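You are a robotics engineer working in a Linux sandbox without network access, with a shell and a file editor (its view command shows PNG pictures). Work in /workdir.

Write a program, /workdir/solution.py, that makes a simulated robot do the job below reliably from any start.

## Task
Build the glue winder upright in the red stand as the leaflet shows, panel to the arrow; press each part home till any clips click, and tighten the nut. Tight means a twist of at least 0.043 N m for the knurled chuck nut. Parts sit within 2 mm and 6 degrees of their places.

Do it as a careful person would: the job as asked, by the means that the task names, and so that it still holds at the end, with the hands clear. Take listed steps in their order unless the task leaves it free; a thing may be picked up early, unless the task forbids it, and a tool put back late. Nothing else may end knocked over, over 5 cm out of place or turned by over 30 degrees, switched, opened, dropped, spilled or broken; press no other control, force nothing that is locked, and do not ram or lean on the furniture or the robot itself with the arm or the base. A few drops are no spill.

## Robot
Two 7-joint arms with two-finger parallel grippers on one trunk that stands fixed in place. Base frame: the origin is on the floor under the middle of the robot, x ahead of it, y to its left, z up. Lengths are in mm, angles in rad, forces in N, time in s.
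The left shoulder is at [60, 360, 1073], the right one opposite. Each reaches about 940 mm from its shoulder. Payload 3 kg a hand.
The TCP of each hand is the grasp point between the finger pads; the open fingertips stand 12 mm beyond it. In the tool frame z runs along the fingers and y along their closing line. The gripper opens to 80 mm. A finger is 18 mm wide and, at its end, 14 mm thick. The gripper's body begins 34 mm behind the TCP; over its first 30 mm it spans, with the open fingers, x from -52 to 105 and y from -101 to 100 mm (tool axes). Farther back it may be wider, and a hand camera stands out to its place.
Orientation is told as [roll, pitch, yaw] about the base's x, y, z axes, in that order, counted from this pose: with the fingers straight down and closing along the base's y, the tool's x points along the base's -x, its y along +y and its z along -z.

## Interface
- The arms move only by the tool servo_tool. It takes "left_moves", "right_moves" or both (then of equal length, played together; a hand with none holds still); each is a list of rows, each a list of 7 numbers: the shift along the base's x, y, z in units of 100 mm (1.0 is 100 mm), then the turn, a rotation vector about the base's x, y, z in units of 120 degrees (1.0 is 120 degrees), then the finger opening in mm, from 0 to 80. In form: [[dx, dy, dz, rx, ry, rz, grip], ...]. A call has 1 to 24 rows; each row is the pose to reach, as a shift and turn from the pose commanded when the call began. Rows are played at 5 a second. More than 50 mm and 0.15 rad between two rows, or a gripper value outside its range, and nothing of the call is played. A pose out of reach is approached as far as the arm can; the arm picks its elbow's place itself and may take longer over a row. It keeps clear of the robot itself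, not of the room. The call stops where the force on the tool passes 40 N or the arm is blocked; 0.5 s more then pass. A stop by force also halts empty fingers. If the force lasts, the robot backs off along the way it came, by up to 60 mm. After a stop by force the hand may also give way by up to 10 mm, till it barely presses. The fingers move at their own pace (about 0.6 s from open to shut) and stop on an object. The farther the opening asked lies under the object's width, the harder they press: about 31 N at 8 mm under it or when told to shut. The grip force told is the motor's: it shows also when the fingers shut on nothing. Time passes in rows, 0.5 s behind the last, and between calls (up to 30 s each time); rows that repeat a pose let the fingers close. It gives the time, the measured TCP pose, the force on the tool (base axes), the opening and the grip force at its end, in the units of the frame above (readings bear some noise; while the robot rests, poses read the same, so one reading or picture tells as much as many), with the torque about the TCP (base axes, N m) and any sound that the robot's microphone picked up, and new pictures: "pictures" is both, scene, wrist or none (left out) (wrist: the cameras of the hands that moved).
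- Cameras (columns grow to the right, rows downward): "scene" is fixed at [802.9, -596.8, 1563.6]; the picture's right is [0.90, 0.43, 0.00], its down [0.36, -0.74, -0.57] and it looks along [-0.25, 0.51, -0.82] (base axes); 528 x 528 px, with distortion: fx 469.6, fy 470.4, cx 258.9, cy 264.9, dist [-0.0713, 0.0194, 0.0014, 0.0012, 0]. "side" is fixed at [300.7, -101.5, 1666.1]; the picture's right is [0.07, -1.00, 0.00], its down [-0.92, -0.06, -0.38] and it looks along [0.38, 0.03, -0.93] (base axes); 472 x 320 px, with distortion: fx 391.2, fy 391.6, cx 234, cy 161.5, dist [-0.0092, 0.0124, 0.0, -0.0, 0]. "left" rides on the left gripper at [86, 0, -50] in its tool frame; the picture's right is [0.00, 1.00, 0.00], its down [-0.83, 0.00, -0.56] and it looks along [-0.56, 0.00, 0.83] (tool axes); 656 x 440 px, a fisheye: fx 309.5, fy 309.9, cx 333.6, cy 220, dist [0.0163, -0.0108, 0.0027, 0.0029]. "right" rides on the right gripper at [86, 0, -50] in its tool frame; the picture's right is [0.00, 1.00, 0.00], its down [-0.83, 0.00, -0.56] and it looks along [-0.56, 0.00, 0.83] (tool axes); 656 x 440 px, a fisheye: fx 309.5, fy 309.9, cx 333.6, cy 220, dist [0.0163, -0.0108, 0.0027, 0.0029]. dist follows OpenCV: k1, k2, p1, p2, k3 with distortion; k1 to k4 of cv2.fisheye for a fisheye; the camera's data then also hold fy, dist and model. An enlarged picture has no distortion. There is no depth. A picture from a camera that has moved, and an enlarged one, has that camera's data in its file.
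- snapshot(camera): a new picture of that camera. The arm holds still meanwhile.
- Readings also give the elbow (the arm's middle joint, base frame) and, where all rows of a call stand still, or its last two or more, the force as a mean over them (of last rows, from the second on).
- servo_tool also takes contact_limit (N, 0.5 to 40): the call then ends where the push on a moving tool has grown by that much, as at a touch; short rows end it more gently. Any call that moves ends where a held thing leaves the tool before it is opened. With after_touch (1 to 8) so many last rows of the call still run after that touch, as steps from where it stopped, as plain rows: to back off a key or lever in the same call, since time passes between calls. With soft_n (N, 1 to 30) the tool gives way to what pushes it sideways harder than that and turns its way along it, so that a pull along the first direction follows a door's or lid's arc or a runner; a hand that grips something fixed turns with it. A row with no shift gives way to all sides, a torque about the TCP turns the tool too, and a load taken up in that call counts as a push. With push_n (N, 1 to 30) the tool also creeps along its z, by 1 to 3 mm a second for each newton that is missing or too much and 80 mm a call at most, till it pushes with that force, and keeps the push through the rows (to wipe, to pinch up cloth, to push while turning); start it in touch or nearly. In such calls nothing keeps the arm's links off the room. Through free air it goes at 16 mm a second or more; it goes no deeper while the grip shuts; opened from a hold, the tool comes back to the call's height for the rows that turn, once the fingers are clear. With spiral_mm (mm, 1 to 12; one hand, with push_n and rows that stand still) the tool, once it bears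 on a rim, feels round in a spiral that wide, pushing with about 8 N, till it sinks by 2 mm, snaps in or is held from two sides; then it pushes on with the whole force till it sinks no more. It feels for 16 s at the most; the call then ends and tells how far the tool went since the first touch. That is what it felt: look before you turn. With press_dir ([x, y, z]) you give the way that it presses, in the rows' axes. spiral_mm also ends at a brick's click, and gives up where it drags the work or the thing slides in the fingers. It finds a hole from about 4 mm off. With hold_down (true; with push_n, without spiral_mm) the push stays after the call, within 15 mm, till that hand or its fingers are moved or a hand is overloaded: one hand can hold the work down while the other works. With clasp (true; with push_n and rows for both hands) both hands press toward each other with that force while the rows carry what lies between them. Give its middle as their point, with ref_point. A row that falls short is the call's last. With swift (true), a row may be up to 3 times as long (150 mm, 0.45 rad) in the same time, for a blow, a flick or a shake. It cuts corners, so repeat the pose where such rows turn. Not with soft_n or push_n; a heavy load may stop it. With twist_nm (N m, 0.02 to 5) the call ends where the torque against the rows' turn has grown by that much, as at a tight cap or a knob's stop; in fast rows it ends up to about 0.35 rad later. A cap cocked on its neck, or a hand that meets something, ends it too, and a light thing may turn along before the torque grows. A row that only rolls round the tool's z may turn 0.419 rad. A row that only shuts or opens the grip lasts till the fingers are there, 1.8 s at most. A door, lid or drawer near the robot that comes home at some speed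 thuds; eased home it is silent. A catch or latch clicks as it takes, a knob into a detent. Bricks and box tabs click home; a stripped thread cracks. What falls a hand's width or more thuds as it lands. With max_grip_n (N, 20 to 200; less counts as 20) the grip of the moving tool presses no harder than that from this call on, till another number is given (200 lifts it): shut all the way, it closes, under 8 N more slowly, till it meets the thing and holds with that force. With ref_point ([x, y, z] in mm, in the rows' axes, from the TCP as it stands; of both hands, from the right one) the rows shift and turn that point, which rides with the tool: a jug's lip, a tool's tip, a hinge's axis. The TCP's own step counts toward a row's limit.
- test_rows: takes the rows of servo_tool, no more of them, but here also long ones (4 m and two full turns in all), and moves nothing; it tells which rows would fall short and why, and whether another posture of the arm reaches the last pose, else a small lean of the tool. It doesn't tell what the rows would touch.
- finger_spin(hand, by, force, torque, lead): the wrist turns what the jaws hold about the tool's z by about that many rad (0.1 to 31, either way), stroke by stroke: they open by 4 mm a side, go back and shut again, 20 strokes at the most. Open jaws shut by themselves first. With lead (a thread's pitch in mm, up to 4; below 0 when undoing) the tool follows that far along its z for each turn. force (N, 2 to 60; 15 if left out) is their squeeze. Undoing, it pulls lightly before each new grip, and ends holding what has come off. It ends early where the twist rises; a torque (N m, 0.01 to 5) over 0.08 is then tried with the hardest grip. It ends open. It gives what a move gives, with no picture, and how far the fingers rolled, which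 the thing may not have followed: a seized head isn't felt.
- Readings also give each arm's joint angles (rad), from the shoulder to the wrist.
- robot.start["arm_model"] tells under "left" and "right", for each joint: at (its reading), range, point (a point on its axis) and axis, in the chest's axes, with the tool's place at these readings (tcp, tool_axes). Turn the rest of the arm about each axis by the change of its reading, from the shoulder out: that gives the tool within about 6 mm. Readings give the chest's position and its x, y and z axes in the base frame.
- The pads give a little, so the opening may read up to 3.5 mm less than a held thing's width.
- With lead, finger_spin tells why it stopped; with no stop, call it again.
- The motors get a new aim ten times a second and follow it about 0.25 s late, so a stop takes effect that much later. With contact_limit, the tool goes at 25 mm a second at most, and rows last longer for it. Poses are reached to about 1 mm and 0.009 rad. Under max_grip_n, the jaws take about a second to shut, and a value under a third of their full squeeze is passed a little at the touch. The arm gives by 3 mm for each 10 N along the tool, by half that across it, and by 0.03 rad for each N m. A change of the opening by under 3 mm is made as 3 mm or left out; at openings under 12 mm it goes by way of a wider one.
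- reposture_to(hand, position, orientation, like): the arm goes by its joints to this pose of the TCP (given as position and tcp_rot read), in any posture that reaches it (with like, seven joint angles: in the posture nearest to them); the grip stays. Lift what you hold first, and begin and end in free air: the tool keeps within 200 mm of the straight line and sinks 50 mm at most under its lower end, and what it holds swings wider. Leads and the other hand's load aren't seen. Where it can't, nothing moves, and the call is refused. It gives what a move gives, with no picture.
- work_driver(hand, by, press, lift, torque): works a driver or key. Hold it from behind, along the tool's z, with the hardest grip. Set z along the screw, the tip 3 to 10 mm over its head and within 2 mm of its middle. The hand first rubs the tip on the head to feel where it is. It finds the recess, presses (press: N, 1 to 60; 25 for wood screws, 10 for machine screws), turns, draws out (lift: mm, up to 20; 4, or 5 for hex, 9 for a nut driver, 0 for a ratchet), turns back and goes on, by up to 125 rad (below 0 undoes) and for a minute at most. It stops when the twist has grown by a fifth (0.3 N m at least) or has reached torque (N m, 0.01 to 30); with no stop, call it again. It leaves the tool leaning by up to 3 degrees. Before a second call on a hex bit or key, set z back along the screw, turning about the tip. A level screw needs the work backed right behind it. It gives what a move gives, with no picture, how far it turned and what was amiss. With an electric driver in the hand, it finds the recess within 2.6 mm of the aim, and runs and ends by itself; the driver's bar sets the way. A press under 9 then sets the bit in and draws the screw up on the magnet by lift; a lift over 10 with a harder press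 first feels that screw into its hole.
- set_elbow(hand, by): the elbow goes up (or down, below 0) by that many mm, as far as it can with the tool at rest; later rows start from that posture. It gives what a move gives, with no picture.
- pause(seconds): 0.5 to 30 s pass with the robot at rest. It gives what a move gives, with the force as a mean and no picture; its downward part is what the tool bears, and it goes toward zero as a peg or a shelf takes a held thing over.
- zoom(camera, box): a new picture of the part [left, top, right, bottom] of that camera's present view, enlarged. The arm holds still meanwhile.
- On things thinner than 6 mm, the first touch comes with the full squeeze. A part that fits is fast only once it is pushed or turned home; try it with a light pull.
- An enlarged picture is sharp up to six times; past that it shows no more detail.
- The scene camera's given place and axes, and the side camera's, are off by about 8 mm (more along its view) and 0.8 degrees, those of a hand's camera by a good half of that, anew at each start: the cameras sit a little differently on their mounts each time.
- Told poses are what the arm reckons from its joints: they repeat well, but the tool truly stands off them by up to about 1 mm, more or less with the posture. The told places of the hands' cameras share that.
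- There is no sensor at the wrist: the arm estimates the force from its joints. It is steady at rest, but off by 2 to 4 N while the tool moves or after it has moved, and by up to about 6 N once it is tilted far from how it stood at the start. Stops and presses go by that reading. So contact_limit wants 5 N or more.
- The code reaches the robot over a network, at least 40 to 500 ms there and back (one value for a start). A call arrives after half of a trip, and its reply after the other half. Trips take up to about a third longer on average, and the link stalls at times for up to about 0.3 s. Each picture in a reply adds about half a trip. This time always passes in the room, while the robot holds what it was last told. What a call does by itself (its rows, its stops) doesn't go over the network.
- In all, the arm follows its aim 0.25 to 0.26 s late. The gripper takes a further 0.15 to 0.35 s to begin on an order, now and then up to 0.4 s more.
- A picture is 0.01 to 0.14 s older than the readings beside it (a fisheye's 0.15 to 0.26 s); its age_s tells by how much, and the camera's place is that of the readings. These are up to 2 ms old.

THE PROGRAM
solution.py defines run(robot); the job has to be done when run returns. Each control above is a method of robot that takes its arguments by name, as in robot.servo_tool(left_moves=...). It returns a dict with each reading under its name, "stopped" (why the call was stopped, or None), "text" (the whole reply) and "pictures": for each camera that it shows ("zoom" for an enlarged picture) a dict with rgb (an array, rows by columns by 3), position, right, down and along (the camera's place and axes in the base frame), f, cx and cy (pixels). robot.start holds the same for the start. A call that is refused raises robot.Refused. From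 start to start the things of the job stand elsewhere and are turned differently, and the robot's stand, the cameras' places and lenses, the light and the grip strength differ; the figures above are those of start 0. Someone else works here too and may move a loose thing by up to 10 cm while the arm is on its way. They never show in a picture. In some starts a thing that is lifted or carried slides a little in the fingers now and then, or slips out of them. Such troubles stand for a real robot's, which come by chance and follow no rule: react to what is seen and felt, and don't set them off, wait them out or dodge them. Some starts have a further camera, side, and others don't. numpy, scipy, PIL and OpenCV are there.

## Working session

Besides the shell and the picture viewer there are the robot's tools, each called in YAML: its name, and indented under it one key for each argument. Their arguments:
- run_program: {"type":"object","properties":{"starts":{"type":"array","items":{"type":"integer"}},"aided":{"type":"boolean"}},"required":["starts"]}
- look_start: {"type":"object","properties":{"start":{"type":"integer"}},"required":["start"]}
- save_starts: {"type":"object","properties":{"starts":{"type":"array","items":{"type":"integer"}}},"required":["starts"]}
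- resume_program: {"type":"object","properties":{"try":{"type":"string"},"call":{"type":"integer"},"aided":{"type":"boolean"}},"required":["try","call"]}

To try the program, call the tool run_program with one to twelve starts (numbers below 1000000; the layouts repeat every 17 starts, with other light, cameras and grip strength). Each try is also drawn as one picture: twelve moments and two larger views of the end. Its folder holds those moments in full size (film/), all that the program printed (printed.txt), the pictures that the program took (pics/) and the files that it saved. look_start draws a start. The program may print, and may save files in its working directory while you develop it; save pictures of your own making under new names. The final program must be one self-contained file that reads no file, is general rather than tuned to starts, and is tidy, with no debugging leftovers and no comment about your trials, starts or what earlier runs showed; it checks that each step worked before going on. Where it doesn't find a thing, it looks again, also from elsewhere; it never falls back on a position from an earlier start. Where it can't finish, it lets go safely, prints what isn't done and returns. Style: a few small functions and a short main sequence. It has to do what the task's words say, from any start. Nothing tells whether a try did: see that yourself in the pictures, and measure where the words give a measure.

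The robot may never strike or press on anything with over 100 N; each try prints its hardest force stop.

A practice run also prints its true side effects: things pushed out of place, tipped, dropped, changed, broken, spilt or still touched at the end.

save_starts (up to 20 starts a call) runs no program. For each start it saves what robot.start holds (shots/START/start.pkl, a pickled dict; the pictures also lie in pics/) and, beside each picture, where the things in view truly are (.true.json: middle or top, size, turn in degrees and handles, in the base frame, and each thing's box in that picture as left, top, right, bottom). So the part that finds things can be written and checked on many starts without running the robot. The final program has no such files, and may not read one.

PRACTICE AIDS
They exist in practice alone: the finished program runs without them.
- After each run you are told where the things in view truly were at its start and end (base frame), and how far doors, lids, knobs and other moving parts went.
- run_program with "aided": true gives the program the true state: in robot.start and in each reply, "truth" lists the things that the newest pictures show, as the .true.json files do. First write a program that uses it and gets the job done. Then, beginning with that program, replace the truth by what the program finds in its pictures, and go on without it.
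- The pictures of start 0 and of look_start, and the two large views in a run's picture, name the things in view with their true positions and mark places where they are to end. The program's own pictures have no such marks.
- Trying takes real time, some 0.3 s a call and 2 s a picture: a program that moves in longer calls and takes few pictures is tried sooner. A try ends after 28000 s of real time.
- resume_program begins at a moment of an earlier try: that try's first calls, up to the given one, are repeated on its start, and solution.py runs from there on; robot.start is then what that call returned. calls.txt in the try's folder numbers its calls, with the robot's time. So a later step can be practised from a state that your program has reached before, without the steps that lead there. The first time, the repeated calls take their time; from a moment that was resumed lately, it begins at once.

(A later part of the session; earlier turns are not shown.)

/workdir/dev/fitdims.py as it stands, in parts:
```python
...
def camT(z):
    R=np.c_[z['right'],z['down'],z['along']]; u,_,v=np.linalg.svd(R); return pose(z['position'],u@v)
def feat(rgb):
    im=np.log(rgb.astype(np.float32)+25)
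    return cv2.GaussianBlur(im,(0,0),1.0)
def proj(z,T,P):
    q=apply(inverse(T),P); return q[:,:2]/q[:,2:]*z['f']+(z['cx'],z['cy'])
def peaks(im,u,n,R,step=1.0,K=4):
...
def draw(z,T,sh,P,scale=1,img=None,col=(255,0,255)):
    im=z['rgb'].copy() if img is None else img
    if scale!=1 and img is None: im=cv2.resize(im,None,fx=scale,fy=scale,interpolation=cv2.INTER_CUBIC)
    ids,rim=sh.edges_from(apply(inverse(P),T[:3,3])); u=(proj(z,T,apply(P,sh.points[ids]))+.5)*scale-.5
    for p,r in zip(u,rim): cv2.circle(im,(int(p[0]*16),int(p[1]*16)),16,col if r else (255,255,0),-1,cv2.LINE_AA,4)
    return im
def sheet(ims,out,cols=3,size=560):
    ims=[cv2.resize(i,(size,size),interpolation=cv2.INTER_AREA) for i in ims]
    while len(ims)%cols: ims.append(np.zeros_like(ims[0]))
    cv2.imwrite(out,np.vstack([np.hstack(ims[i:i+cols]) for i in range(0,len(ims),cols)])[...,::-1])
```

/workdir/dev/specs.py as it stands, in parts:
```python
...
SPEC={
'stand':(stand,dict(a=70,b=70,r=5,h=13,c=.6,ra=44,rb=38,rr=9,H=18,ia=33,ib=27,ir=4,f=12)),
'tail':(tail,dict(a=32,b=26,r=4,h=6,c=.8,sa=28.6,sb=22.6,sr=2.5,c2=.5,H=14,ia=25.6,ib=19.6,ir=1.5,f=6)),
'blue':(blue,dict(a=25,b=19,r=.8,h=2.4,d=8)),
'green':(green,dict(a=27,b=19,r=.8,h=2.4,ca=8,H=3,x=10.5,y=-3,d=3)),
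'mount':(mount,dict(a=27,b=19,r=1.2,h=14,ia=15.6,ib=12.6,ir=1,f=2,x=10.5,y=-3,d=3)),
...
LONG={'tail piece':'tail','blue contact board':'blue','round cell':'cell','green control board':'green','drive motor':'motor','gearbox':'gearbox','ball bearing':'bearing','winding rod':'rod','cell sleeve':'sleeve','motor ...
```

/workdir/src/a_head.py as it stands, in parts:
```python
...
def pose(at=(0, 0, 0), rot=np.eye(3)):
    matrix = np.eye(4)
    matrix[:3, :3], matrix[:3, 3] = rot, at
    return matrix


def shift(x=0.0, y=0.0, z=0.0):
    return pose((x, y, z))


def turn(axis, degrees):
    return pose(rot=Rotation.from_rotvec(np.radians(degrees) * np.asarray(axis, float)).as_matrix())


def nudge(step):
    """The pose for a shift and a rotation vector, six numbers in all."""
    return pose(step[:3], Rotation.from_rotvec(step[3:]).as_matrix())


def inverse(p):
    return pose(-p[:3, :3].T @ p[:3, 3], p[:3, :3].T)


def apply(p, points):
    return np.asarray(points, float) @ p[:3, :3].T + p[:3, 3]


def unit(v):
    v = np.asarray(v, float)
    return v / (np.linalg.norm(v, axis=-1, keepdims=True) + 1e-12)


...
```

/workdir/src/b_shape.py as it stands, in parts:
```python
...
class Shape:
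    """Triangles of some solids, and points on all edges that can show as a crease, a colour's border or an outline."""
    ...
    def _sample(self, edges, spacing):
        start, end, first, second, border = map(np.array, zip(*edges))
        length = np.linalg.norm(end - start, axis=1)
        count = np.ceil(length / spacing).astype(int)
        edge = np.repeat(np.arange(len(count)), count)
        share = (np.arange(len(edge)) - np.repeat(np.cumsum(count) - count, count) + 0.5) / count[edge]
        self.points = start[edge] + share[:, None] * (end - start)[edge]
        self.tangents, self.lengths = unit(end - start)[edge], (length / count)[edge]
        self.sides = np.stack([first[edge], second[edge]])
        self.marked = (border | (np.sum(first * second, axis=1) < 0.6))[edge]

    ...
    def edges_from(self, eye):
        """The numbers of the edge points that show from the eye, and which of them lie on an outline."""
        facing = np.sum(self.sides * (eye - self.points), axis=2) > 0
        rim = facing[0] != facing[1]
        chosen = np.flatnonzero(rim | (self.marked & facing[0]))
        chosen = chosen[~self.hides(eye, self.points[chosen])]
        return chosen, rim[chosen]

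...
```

View /workdir/pics/m.png

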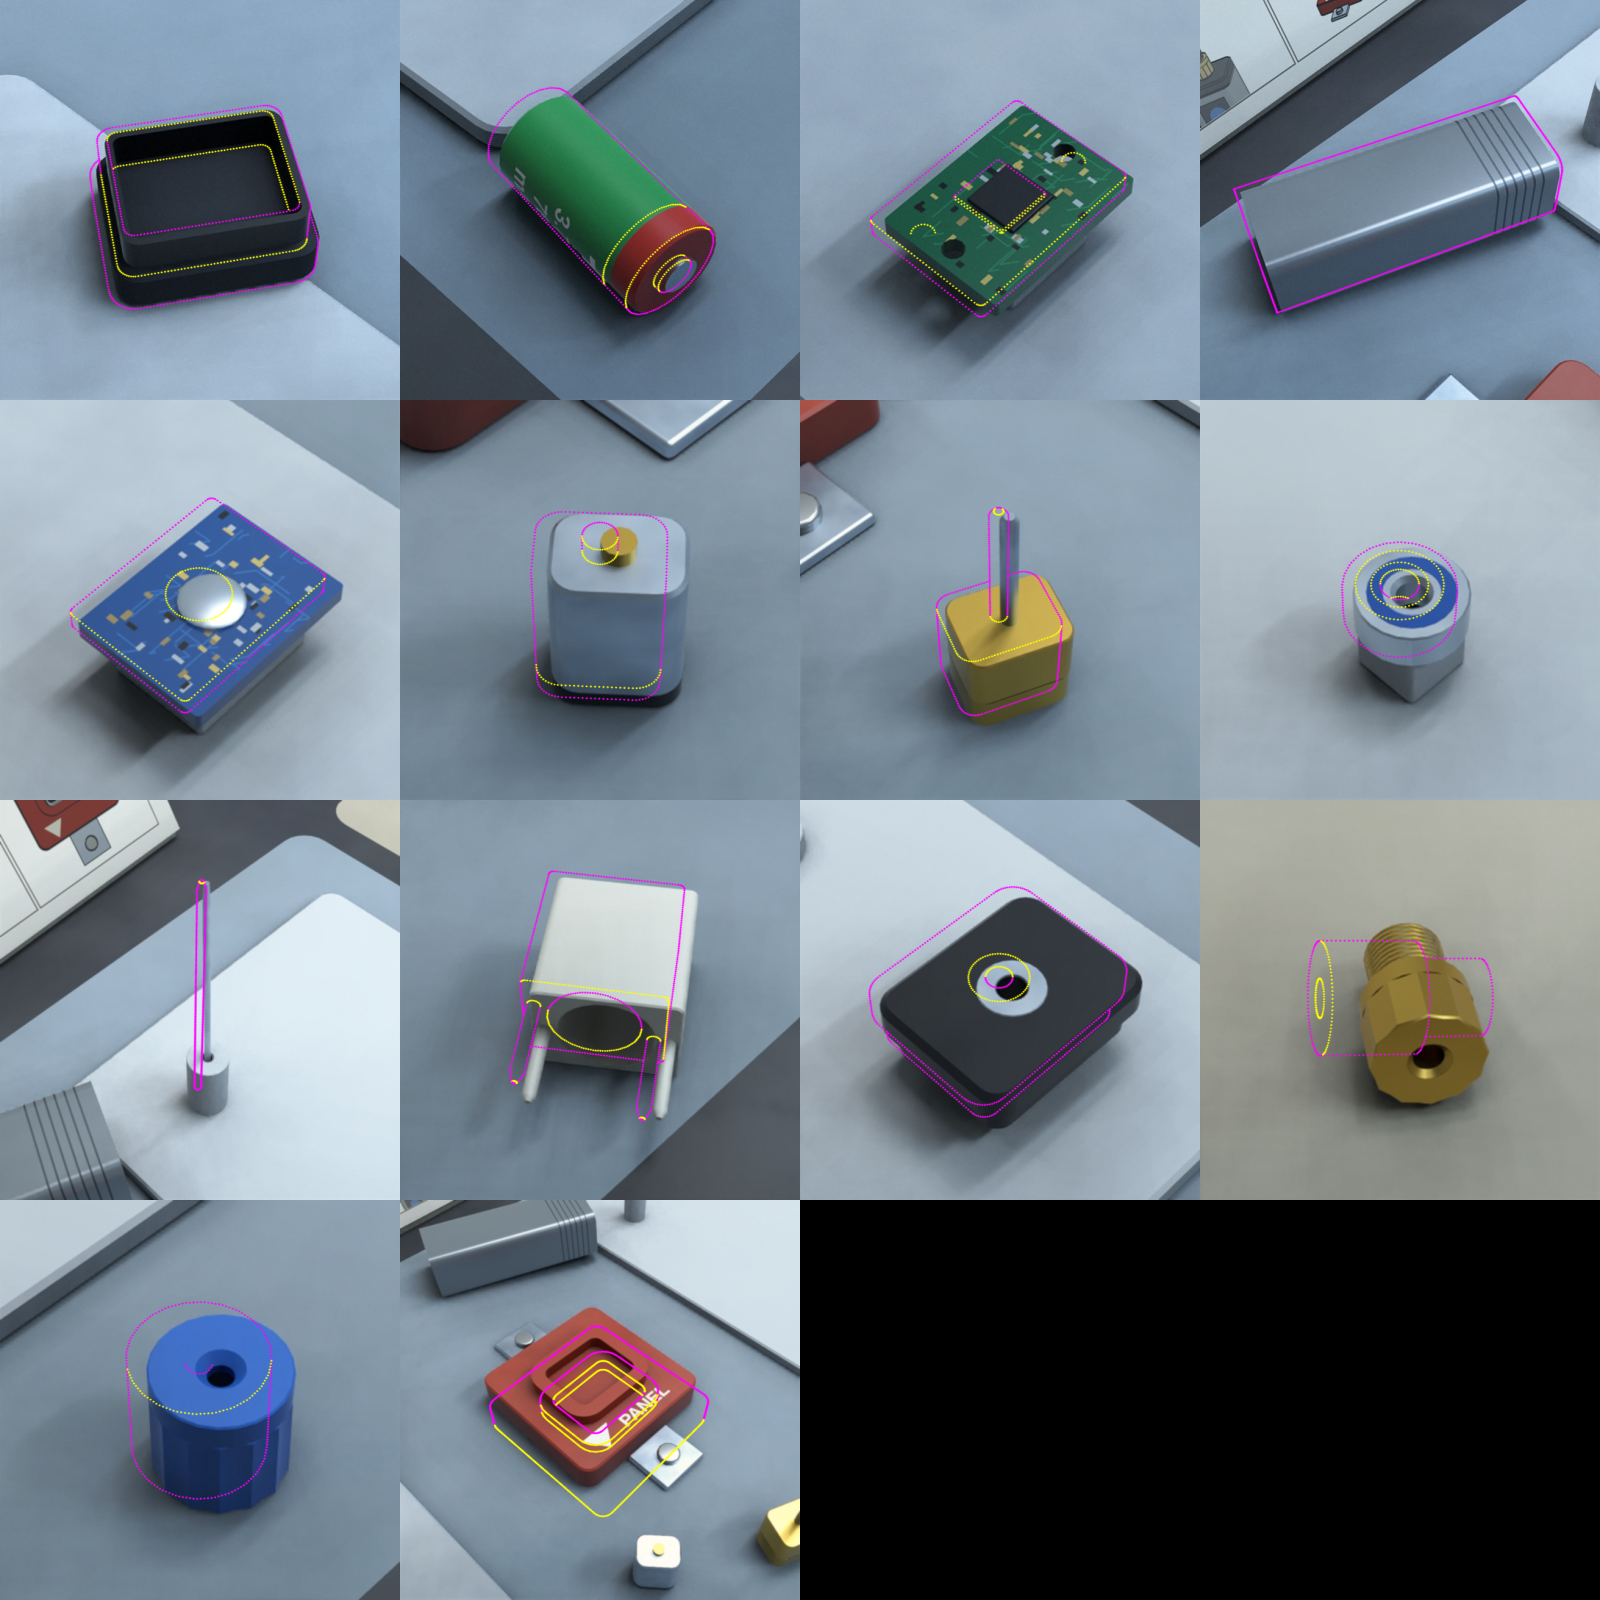

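```bash
cd /workdir; sed -i 's/np.sum(first \* second, axis=1) < 0.6/np.sum(first * second, axis=1) < 0.8/' src/b_shape.py; cat >> dev/fitdims.py <<'E'
class DShape(Shape):
    def _sample(s,edges,spacing):
        s.E=np.array([[e[0],e[1]] for e in edges]); Shape._sample(s,edges,spacing)
        count=np.ceil(np.linalg.norm(s.E[:,1]-s.E[:,0],axis=1)/spacing).astype(int); s.edge=np.repeat(np.arange(len(count)),count)
        s.share=((np.arange(len(s.edge))-np.repeat(np.cumsum(count)-count,count)+.5)/count[s.edge])[:,None]
def dimjac(fn,p,keys,sh):
    J=[]
    for k in keys:
        q=dict(p); q[k]+=1e-4; o=DShape(*fn(q),spacing=100)
        if o.E.shape!=sh.E.shape: J.append(np.zeros_like(sh.points)); continue
        d=(o.E-sh.E)[sh.edge]/1e-4; J.append(d[:,0]*(1-sh.share)+d[:,1]*sh.share)
    return np.array(J).reshape(len(keys),len(sh.points),3)
def normals2d(z,T,P,sh,ids):
    W=apply(P,sh.points[ids]); u=proj(z,T,W); t=proj(z,T,W+0.01*sh.tangents[ids]@P[:3,:3].T)-u
    return W,u,unit(np.c_[t[:,1],-t[:,0]]),np.linalg.norm(t,axis=1)
def best_shift(z,im,T,P,sh,R=80,ids=None):
    if ids is None: ids,rim=sh.edges_from(apply(inverse(P),T[:3,3]))
    W,u,n,l=normals2d(z,T,P,sh,ids); s=cv2.resize(im,None,fx=.5,fy=.5,interpolation=cv2.INTER_AREA); s=cv2.GaussianBlur(s,(0,0),1.2)
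    gx,gy=cv2.Sobel(s,-1,1,0)/8,cv2.Sobel(s,-1,0,1)/8; r=R//2; acc=np.zeros((2*r+1,2*r+1))
    b=(np.round(np.arctan2(n[:,1],n[:,0])/np.pi*12)%12).astype(int); pad=r+200
    for k in range(12):
        a=k*np.pi/12; g=np.linalg.norm(gx*np.cos(a)+gy*np.sin(a),axis=2)-np.linalg.norm(-gx*np.sin(a)+gy*np.cos(a),axis=2); g=np.pad(np.maximum(g,0)/(np.abs(g)+.03),pad)
        for (x,y),w in zip((u[b==k]/2).astype(int)+pad,(l*sh.lengths[ids])[b==k]):
            if r<=x<g.shape[1]-r and r<=y<g.shape[0]-r: acc+=w*g[y-r:y+r+1,x-r:x+r+1]
    y,x=np.unravel_index(acc.argmax(),acc.shape); d=np.linalg.norm(W.mean(0)-T[:3,3])
    return -np.array([x-r,y-r,0])*2*((W.mean(0)-T[:3,3])@T[:3,2])/z['f']
def bundle(views,P,dims,fns,delta,sched,free=None,vprior=.3,dprior=1.0,fixpose=(),spacing=.6,verbose=True,rprior=3e-4):
    """views: dicts with n (object), cam (key of delta), z, T, im, s (6: own offset)"""
    d0={n:dict(d) for n,d in dims.items()}
    for sig in sched:
        col={};N=0
        def add(k,m):
            nonlocal N; col[k]=slice(N,N+m); N+=m
        keys={n:[k for k in dims[n] if free is None or k in free.get(n,'')] for n in dims}
        for k in delta: add(('c',k),6)
        for n in P: add(('p',n),6)
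        for n in dims: add(('d',n),len(keys[n]))
        for i in range(len(views)): add(('v',i),6)
        H=np.zeros((N,N)); g=np.zeros(N); S={n:DShape(*fns[n](dims[n]),spacing=spacing) for n in dims}; DJ={n:dimjac(fns[n],dims[n],keys[n],S[n]) for n in dims}
        for i,v in enumerate(views):
            n=v['n']; m=v.get('m',n); sh=S[m]; z=v['z']; T=v['T']@delta[v['cam']]@nudge(v['s']); v['Tn']=T; Pn=P[n]
            eye=apply(inverse(Pn),T[:3,3]); ids,rim=sh.edges_from(eye)
            if 'hide' in v: k=~v['hide'](T[:3,3],apply(Pn,sh.points[ids])); ids,rim=ids[k],rim[k]
            W,u,nn,l=normals2d(z,T,Pn,sh,ids); ok=(u.min(1)>4)&(u.max(1)<z['rgb'].shape[0]-4); ids,rim,W,u,nn,l=[a[ok] for a in (ids,rim,W,u,nn,l)]
            q=apply(inverse(T),W); ppm=z['f']/q[:,2].mean(); sp=max(sig*ppm,.6)
            off,st=peaks(v['im'],u,nn,int(3*sp)+2); sc=st/(st+.08)*(st>.02)*np.exp(-.5*(off/sp)**2); k=sc.argmax(1); r=np.take_along_axis(off,k[:,None],1)[:,0]/ppm; w=sc.max(1)
            v['score']=np.sum(w*sh.lengths[ids])/np.sum(sh.lengths[ids]); w=w*sh.lengths[ids]*np.where(rim,1,.5)/.15**2
            G=np.c_[nn,-np.sum(nn*q[:,:2],1)/q[:,2]]*(z['f']/q[:,2]/ppm)[:,None]; Jc=-np.c_[G,np.cross(q,G)]
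            Gl=G@(T[:3,:3].T@Pn[:3,:3]); Jp=np.c_[Gl,np.cross(sh.points[ids]-sh.middle,Gl)]; Jd=np.einsum('knj,nj->nk',DJ[m][:,ids],Gl)
            idx=np.r_[col['c',v['cam']],col['p',n],col['d',m],col['v',i]]; J=np.c_[Jc,Jp,Jd,Jc]
            H[np.ix_(idx,idx)]+=J.T@(J*w[:,None]); g[idx]+=J.T@(w*r)
            pw=np.r_[[1/v.get('prior',vprior)**2]*3,[1/rprior**2]*3]; c=np.r_[col['v',i]]; H[c,c]+=pw; g[c]-=pw*v['s']
        for k in delta: c=np.r_[col['c',k]]; H[c,c]+=np.r_[[1/25]*3,[1e4]*3] if k not in fixpose else 1e12
        for n in P: c=np.r_[col['p',n]]; H[c,c]+=np.r_[[.1]*3,[400]*3] if n not in fixpose else 1e12
        for n in dims:
            c=np.r_[col['d',n]]; H[c,c]+=1/dprior**2+3; g[c]-=np.array([dims[n][k]-d0[n][k] for k in keys[n]])/dprior**2
        x=np.linalg.solve(H,g)
        for k in delta: delta[k]=delta[k]@nudge(x[col['c',k]])
        for n in P:
            mid=S[[v.get('m',v['n']) for v in views if v['n']==n][0]].middle; P[n]=P[n]@pose(mid)@nudge(x[col['p',n]])@pose(-mid)
        for n in dims:
            for k,dx in zip(keys[n],x[col['d',n]]): dims[n][k]+=dx
        for i,v in enumerate(views): v['s']=v['s']+x[col['v',i]]; v['Tn']=v['T']@delta[v['cam']]@nudge(v['s'])
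        if verbose: print(sig,'score %.3f'%np.mean([v['score'] for v in views]),'view shift rms',np.sqrt(np.mean([v['s']**2 for v in views],0)))
def showdims(dims):
    for n,d in dims.items(): print(n,'dict('+', '.join(f'{k}={v:.2f}' for k,v in d.items())+')')
E
cat > dev/tri2.py <<'E'
exec(open('/workdir/dev/fitdims.py').read()); exec(open('/workdir/dev/specs.py').read())
V=pickle.load(open('/workdir/runs/006_start0/views.pkl','rb')); P=pickle.load(open('dev/P0.pkl','rb'))
P['stand']=shift(664,-68,740)@turn(Z,-43); P['chuck']=shift(786,-365,746.5)@turn(Z,100)@turn(X,90)@shift(z=-9.5)
SPEC['green'][1].update(y=3.5,x=10); SPEC['stand'][1].update(a=66,b=66)
views=[dict(n=LONG[n],cam=side,z=z,T=camT(z),im=feat(z['rgb']),s=np.zeros(6),tool=pose(p,R),az=az) for n,side,az,z,p,R in V]
P={n:P[n] for n in {v['n'] for v in views}}; dims={n:dict(SPEC[n][1]) for n in P}; fns={n:SPEC[n][0] for n in P}
for v in views: v['s'][:3]=best_shift(v['z'],v['im'],v['T'],P[v['n']],Shape(*fns[v['n']](dims[v['n']])))
delta={'left':np.eye(4),'right':np.eye(4)}
bundle(views,P,dims,fns,delta,[1,.7,.5,.5],free={'stand':['a','b']},vprior=1)
bundle(views,P,dims,fns,delta,[.6,.5,.4,.4,.3,.3,.2,.2,.15,.15,.1,.1,.1,.1])
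showdims(dims)
for k,d in delta.items(): print(k,d[:3,3],np.degrees(Rotation.from_matrix(d[:3,:3]).as_rotvec()))
for n in P: print(n,P[n][:3,3],P[n][:3,2])
pickle.dump((views,P,dims,delta),open('dev/fit0.pkl','wb'))
ims=[]
for v in views:
    if v['az']==0: ims.append(draw(v['z'],v['Tn'],Shape(*fns[v['n']](dims[v['n']]),spacing=.8),P[v['n']])[::-1,::-1][90:-90,90:-90])
sheet(ims,'pics/m.png',4,440)
E
time python3 dev/tri2.py
```

```text
1 score 0.664 view shift rms [1.071 1.375 1.687 0.    0.    0.   ]
0.7 score 0.659 view shift rms [1.219 1.515 1.915 0.    0.    0.   ]
0.5 score 0.634 view shift rms [1.151 1.447 1.975 0.    0.    0.   ]
0.5 score 0.642 view shift rms [1.189 1.488 2.094 0.    0.    0.   ]
0.6 score 0.663 view shift rms [0.556 0.892 1.712 0.    0.    0.   ]
0.5 score 0.673 view shift rms [0.521 0.856 1.697 0.    0.    0.   ]
0.4 score 0.666 view shift rms [0.478 0.824 1.666 0.    0.    0.   ]
0.4 score 0.672 view shift rms [0.453 0.806 1.649 0.    0.    0.   ]
0.3 score 0.653 view shift rms [0.42  0.777 1.58  0.    0.    0.   ]
0.3 score 0.659 view shift rms [0.397 0.763 1.527 0.    0.    0.   ]
0.2 score 0.625 view shift rms [0.357 0.716 1.383 0.    0.    0.   ]
0.2 score 0.629 view shift rms [0.328 0.691 1.281 0.    0.    0.   ]
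0.15 score 0.602 view shift rms [0.27  0.657 1.115 0.    0.    0.   ]
0.15 score 0.605 view shift rms [0.24  0.634 0.978 0.    0.    0.   ]
0.1 score 0.560 view shift rms [0.226 0.594 0.816 0.    0.    0.   ]
0.1 score 0.560 view shift rms [0.226 0.549 0.67  0.    0.    0.   ]
0.1 score 0.561 view shift rms [0.232 0.509 0.559 0.    0.    0.   ]
0.1 score 0.562 view shift rms [0.242 0.476 0.47  0.    0.    0.   ]
bearing dict(d=12.66, h=5.08, c=0.03, o=9.98, m=6.51, i=4.75)
nose dict(a=31.77, b=25.72, r=4.10, h=5.83, H=10.83, c=0.96, sa=27.98, sb=21.97, sr=2.91, w=10.19, i=4.40)
housing dict(a=31.20, b=25.67, r=4.07, h=90.38, ia=29.00, ib=23.00, ir=2.50)
motor dict(a=15.31, b=11.94, r=3.50, k=2.44, h=20.40, c=0.47, d=3.93, H=22.37)
stand dict(a=67.26, b=65.58, r=2.47, h=12.83, c=0.82, ra=44.10, rb=36.56, rr=9.37, H=15.59, ia=31.98, ib=24.49, ir=3.91, f=12.04)
nut dict(d=15.71, D=15.82, H=15.38, c=5.51, e=1.03, i=2.99, j=9.00)
gearbox dict(a=18.32, b=14.77, r=2.73, h=17.82, d=2.94, H=42.27, t=1.14, td=1.56)
rod dict(d=1.82, H=93.72, t=3.30, td=1.45)
green dict(a=26.70, b=19.46, r=0.74, h=2.48, ca=8.10, H=2.76, x=9.42, y=3.17, d=4.04)
blue dict(a=24.26, b=18.88, r=0.63, h=2.15, d=8.63)
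chuck dict(d=12.51, h=9.97, t=9.03, H=18.51, i=4.96, j=5.00)
tail dict(a=32.09, b=26.11, r=4.08, h=6.04, c=-0.02, sa=28.54, sb=22.48, sr=2.69, c2=0.01, H=13.11, ia=25.97, ib=19.94, ir=1.51, f=7.15)
sleeve dict(a=24.95, b=18.97, r=1.07, h=26.62, d=16.33, pd=2.14, H=42.42, t=2.08, td=0.51, x=10.42, y=-3.77)
cell dict(d=16.48, g=27.84, h=32.38, n=6.05, H=33.90)
left [ 0.749 -1.749 -3.911] [-0.563  0.23  -0.227]
right [ 1.557 -1.201  6.012] [-0.822  0.367  0.457]
bearing [ 666.529 -223.858  752.169] [-0.001 -0.004  1.   ]
nose [ 716.022 -273.237  749.612] [-0.003 -0.003  1.   ]
housing [777.161 -57.371 760.72 ] [-0.379  0.924 -0.054]
motor [582.791 -87.307 739.777] [ 0.    -0.005  1.   ]
stand [665.375 -62.211 739.275] [ 0.002 -0.016  1.   ]
nut [ 628.164 -274.588  739.782] [-0.008 -0.011  1.   ]
gearbox [ 595.227 -137.993  739.551] [-0.001 -0.007  1.   ]
rod [802.898 -87.118 744.352] [0.021 0.001 1.   ]
green [541.675  85.031 751.137] [-0.    -0.003  1.   ]
blue [505.697 -56.335 753.189] [ 0.008 -0.031  1.   ]
chuck [ 777.464 -365.273  747.376] [ 0.969  0.154 -0.191]
tail [647.981  50.965 743.895] [-0.001 -0.002  1.   ]
sleeve [ 531.798 -165.881  749.149] [-0.988  0.153  0.001]
cell [406.164 -13.96  745.543] [-0.778 -0.628  0.009]
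real	0m13.099s
user	0m16.493s
sys	0m1.900s
```

View /workdir/pics/m.png

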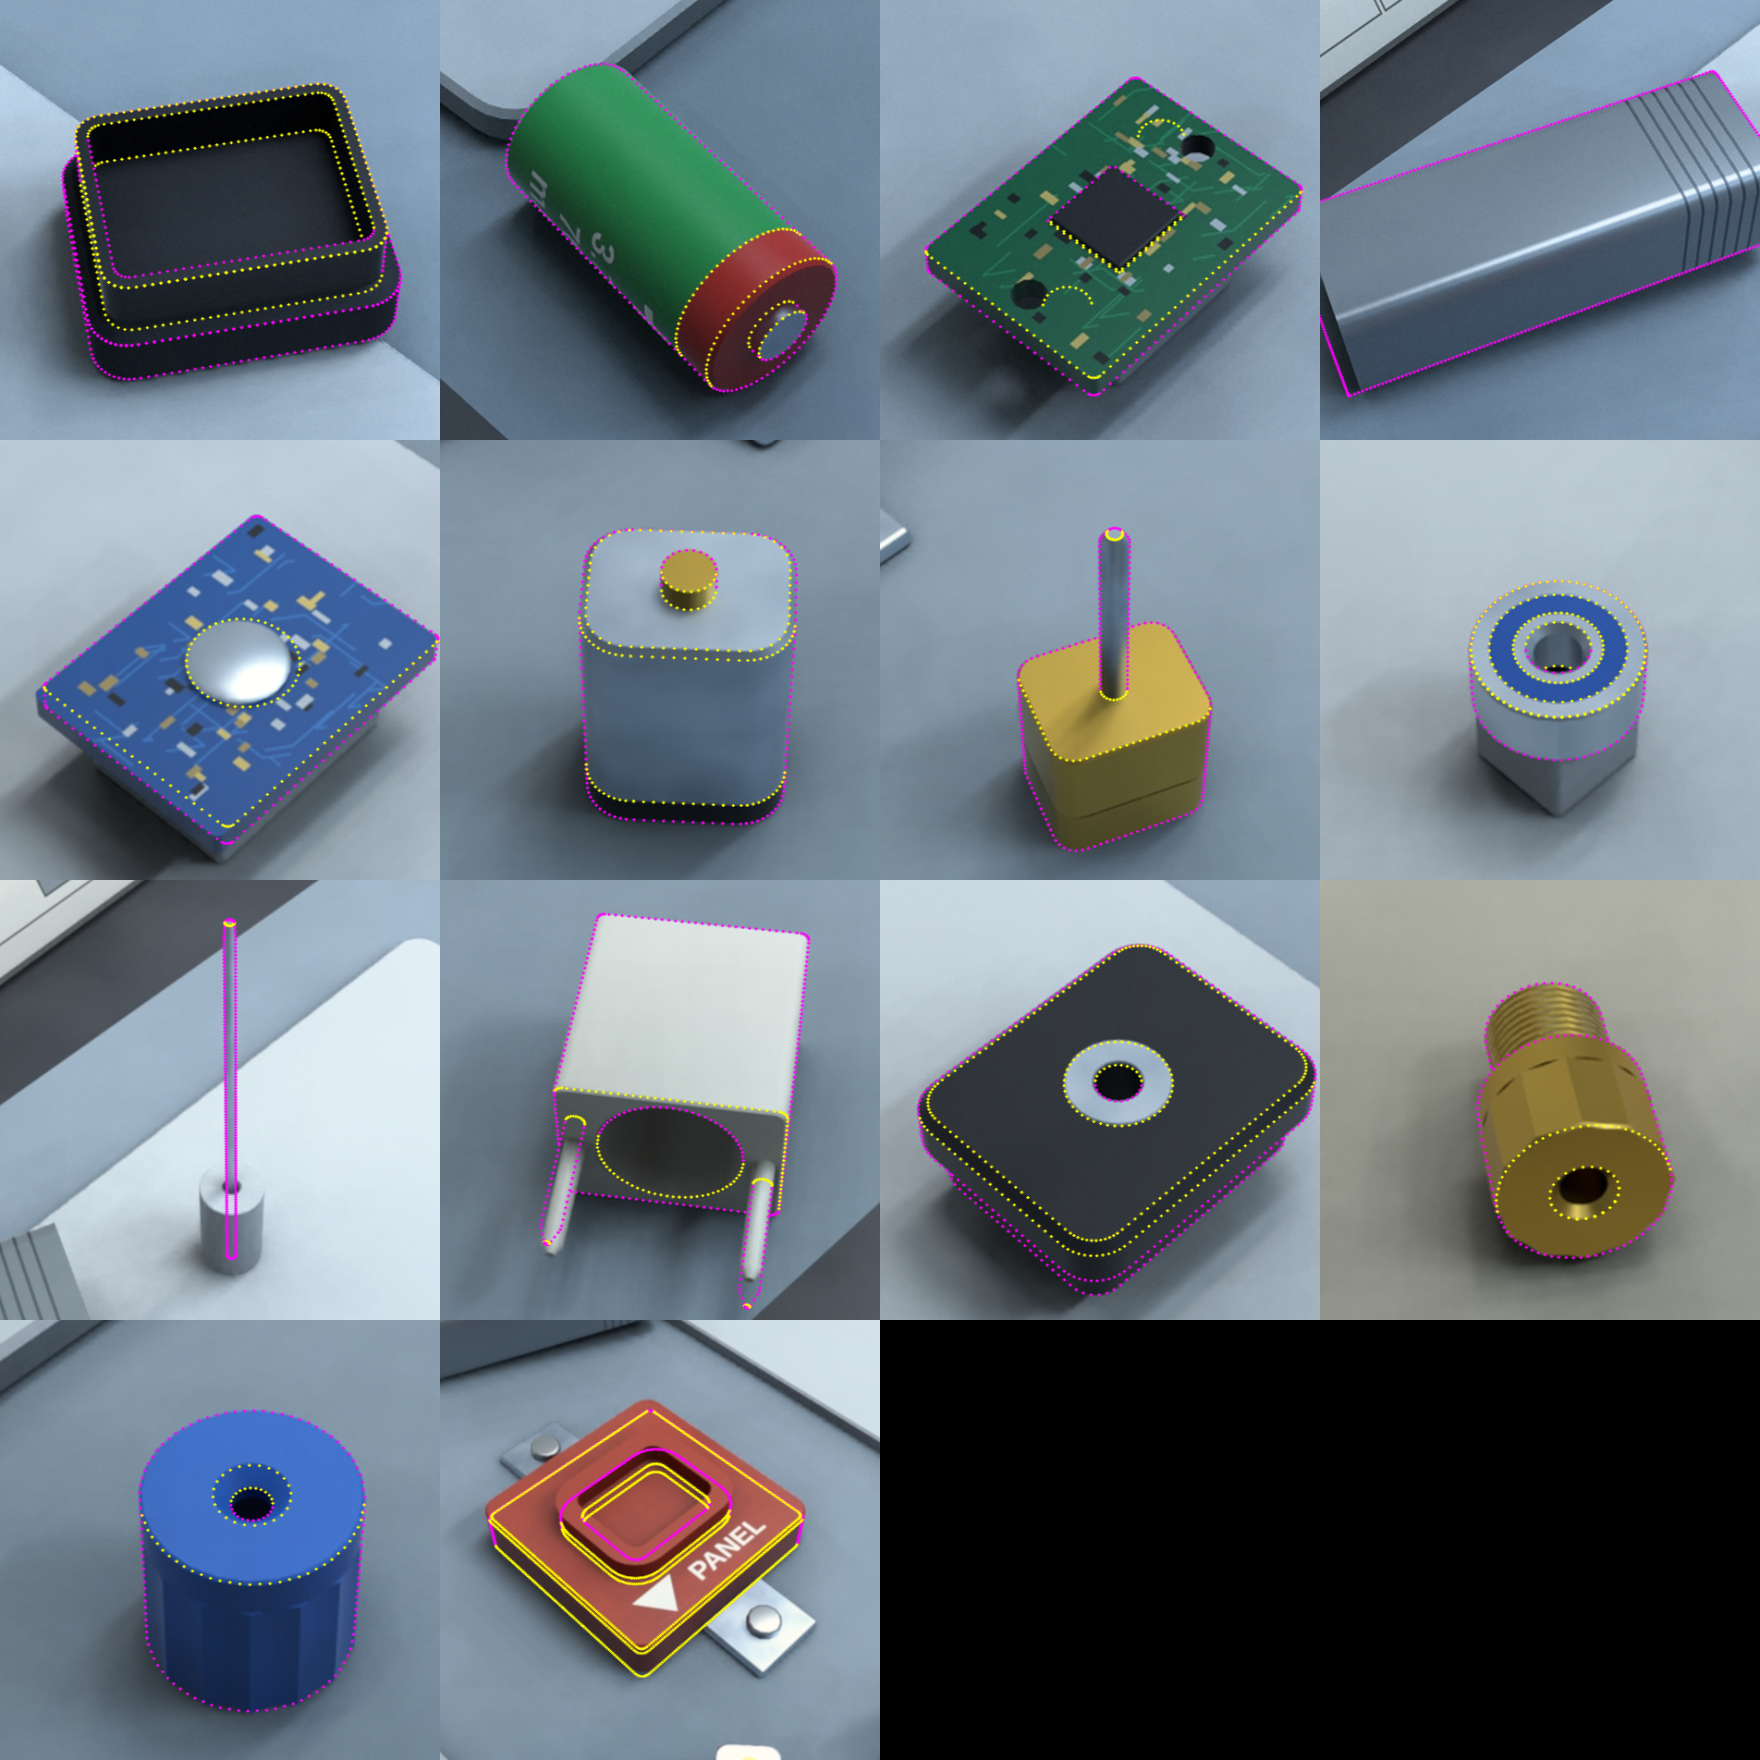

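```bash
cd /workdir; cat > dev/tri3.py <<'E'
exec(open('/workdir/dev/fitdims.py').read()); exec(open('/workdir/dev/specs.py').read())
import copy
views,P,dims,delta=pickle.load(open('dev/fit0.pkl','rb')); fns={n:SPEC[n][0] for n in P}
dims['green'].update(x=10.3,y=0,d=2.8,h=2.4,H=3,a=26.8,b=19); dims['sleeve'].update(x=10.3,y=0,d=17.2); dims['stand']=dict(a=70,b=70,r=5,h=13,c=.5,ra=45,rb=39,rr=9,H=18,ia=33,ib=27,ir=4,f=12)
dims['tail'].update(h=6,c=.9,H=14,c2=.4,f=7); dims['blue'].update(a=25,h=2.4); dims['bearing']['c']=.3; dims['housing'].update(a=32,b=26,h=90)
P['stand']=P['stand']@shift(0,0,0); P['green'][2,3]=752.7; P['blue'][2,3]=752.7;P['tail'][2,3]=744.7
for v in views:
    v['s'][:]=0; v['s'][:3]=best_shift(v['z'],v['im'],v['T']@delta[v['cam']],P[v['n']],Shape(*fns[v['n']](dims[v['n']])),R=30)
bundle(views,P,dims,fns,delta,[.5,.4,.4,.3,.3,.2,.2,.15,.15,.1,.1,.1,.1],vprior=.1,verbose=False)
CAM=pose([86,0,-50],np.array([[0,1,0],[-0.8275,0,-0.5615],[-0.5615,0,0.8275]]).T)
bundle(views,P,dims,fns,delta,[.1]*8,vprior=.15)
showdims(dims)
for k,d in delta.items(): print(k,d[:3,3],np.degrees(Rotation.from_matrix(d[:3,:3]).as_rotvec()))
for n in P: print(n,P[n][:3,3],P[n][:3,2])
for v in views: print(v['n'],v['cam'],v['az'],'%.2f'%v['score'],v['s'][:3],(inverse(v['T'])@v['tool']@CAM)[:3,3])
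pickle.dump((views,P,dims,delta),open('dev/fit1.pkl','wb'))
ims=[]
for v in views:
    if v['n'] in('stand','tail','green','sleeve') and v['az']!=-70 or v['n']=='housing': ims.append(draw(v['z'],v['Tn'],Shape(*fns[v['n']](dims[v['n']]),spacing=1),P[v['n']])[::-1,::-1][70:-70,70:-70])
sheet(ims,'pics/m.png',3,520)
E
time python3 dev/tri3.py
```

```text
0.1 score 0.613 view shift rms [0.074 0.069 0.061 0.    0.    0.   ]
0.1 score 0.615 view shift rms [0.074 0.07  0.063 0.    0.    0.   ]
0.1 score 0.615 view shift rms [0.074 0.07  0.063 0.    0.    0.   ]
0.1 score 0.615 view shift rms [0.074 0.07  0.063 0.    0.    0.   ]
0.1 score 0.615 view shift rms [0.074 0.07  0.063 0.    0.    0.   ]
0.1 score 0.615 view shift rms [0.074 0.07  0.063 0.    0.    0.   ]
0.1 score 0.615 view shift rms [0.074 0.07  0.063 0.    0.    0.   ]
0.1 score 0.615 view shift rms [0.074 0.07  0.063 0.    0.    0.   ]
bearing dict(d=12.57, h=5.20, c=0.01, o=9.97, m=6.50, i=4.75)
nose dict(a=31.75, b=25.76, r=4.04, h=5.80, H=10.83, c=0.98, sa=28.06, sb=22.05, sr=2.96, w=10.22, i=4.38)
housing dict(a=31.14, b=25.59, r=3.95, h=90.41, ia=29.00, ib=23.00, ir=2.50)
motor dict(a=15.32, b=11.96, r=3.49, k=2.49, h=20.72, c=0.50, d=3.93, H=22.71)
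stand dict(a=69.59, b=69.62, r=6.29, h=13.13, c=0.81, ra=44.48, rb=38.48, rr=10.20, H=19.09, ia=32.16, ib=26.22, ir=4.18, f=13.54)
nut dict(d=15.78, D=15.87, H=15.47, c=5.56, e=0.96, i=2.99, j=9.00)
gearbox dict(a=18.26, b=14.80, r=2.65, h=18.26, d=2.96, H=43.11, t=1.08, td=1.59)
rod dict(d=1.85, H=93.96, t=4.01, td=1.43)
green dict(a=26.67, b=19.43, r=0.74, h=2.47, ca=8.09, H=2.76, x=10.61, y=0.01, d=3.01)
blue dict(a=24.74, b=19.05, r=0.61, h=2.25, d=8.79)
chuck dict(d=12.54, h=9.99, t=9.06, H=18.56, i=4.97, j=5.00)
tail dict(a=32.03, b=26.06, r=4.03, h=7.10, c=1.01, sa=28.50, sb=22.45, sr=2.69, c2=0.01, H=13.11, ia=25.94, ib=19.92, ir=1.51, f=7.16)
sleeve dict(a=24.92, b=18.61, r=0.62, h=26.88, d=16.89, pd=2.44, H=41.48, t=1.36, td=0.96, x=10.51, y=-0.02)
cell dict(d=16.46, g=27.80, h=32.33, n=6.04, H=33.85)
left [ 0.464 -2.526 -2.655] [-0.548  0.318 -0.34 ]
right [ 0.834 -0.385  6.924] [-0.15   0.63  -0.242]
bearing [ 666.537 -223.812  750.294] [ 0.    -0.003  1.   ]
nose [ 715.93  -273.283  747.889] [ 0.004 -0.001  1.   ]
housing [777.344 -57.273 759.246] [-0.381  0.923 -0.054]
motor [582.756 -87.281 737.862] [ 0.001 -0.002  1.   ]
stand [664.712 -62.285 738.315] [ 0.001 -0.001  1.   ]
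nut [ 628.153 -274.6    737.943] [-0.006 -0.003  1.   ]
gearbox [ 595.226 -138.022  737.254] [ 0.    -0.002  1.   ]
rod [802.691 -87.056 742.06 ] [0.023 0.005 1.   ]
green [541.675  85.044 749.801] [-0.    -0.003  1.   ]
blue [505.728 -55.887 750.789] [-0.01   0.009  1.   ]
chuck [ 777.423 -365.386  745.682] [ 0.966  0.166 -0.198]
tail [647.982  50.939 742.544] [-0.001 -0.002  1.   ]
sleeve [ 531.992 -165.559  747.289] [-0.99   0.143  0.002]
cell [406.087 -13.992 744.233] [-0.776 -0.63   0.01 ]
tail left -70 0.71 [ 0.052  0.061 -0.015] [-0.264 -0.581  0.763]
tail left 0 0.71 [ 0.045  0.029 -0.01 ] [ 0.422 -1.016  0.961]
tail left 70 0.74 [ 0.064 -0.089  0.027] [ 0.462 -0.277  1.26 ]
cell left -70 0.53 [-0.08  -0.104  0.098] [-0.145 -0.877  0.659]
cell left 0 0.61 [ 0.059  0.136 -0.074] [ 0.377 -0.767  1.04 ]
cell left 70 0.62 [-0.038 -0.032 -0.024] [ 0.307 -0.378  0.951]
green left -70 0.77 [-0.044 -0.04  -0.034] [ 0.066 -1.053  0.648]
green left 0 0.74 [-0.04   0.044  0.007] [ 0.392 -0.747  1.03 ]
green left 70 0.72 [-0.017 -0.005  0.026] [ 0.273 -0.602  1.282]
housing left 0 0.57 [-0.  0. -0.] [ 0.355 -0.971  0.739]
blue right 0 0.65 [-0.047 -0.113  0.035] [-0.233 -0.175  0.065]
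blue right 70 0.57 [-0.047  0.113 -0.036] [ 0.187 -0.159  0.104]
motor right -70 0.64 [-0.112 -0.009  0.02 ] [-0.793 -0.083  0.645]
motor right 0 0.64 [ 0.128  0.123 -0.061] [-0.332 -0.269  0.063]
motor right 70 0.59 [-0.071 -0.114  0.041] [ 0.291 -0.348  0.084]
gearbox right -70 0.72 [ 0.053  0.031 -0.098] [-0.949  0.148  0.671]
gearbox right 0 0.61 [-0.045  0.082  0.037] [-0.401 -0.18   0.214]
gearbox right 70 0.52 [ 0.113 -0.111  0.063] [ 0.587 -0.186  0.351]
bearing right -70 0.74 [ 0.088 -0.014 -0.015] [-0.422  0.166  0.459]
bearing right 0 0.67 [-0.107 -0.02   0.006] [-0.583 -0.192 -0.074]
bearing right 70 0.61 [0.079 0.034 0.01 ] [0.18  0.041 0.035]
rod right -70 0.56 [ 0.058  0.04  -0.018] [-0.438  0.248  0.169]
rod right 0 0.45 [-0.002  0.003 -0.004] [-0.399  0.015 -0.322]
rod right 70 0.36 [ 0.058 -0.043  0.023] [ 0.828 -0.184 -0.294]
sleeve right -70 0.62 [ 0.086  0.041 -0.098] [-0.246  0.028  0.297]
sleeve right 0 0.58 [-0.089 -0.055  0.132] [-0.444 -0.191 -0.076]
sleeve right 70 0.61 [ 0.113  0.015 -0.031] [ 0.252 -0.256  0.143]
nose right -70 0.67 [-0.028 -0.029  0.019] [-0.302 -0.119  0.617]
nose right 0 0.58 [-0.041 -0.021 -0.072] [-0.2   -0.216 -0.066]
nose right 70 0.60 [-0.072  0.048  0.051] [ 0.237 -0.329  0.226]
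chuck right -70 0.58 [0.069 0.132 0.04 ] [-0.299  0.403  0.429]
chuck right 0 0.52 [ 0.084 -0.167 -0.038] [-0.322 -0.192  0.122]
chuck right 70 0.47 [-0.04   0.036  0.   ] [ 0.034 -0.415  0.047]
nut right -70 0.60 [-0.12   0.007 -0.005] [-0.38   0.467  0.542]
nut right 0 0.66 [ 0.111  0.04  -0.   ] [-0.2   -0.31  -0.069]
nut right 70 0.59 [-0.1   -0.048  0.004] [ 0.104 -0.048 -0.062]
stand right -70 0.61 [-0.044 -0.071  0.155] [-0.442  0.077  0.681]
stand right 0 0.67 [ 0.037  0.042 -0.214] [-0.199 -0.307 -0.221]
stand right 70 0.57 [-0.113  0.029  0.057] [ 0.081 -0.166 -0.182]
real	0m13.914s
user	0m18.621s
sys	0m1.277s
```

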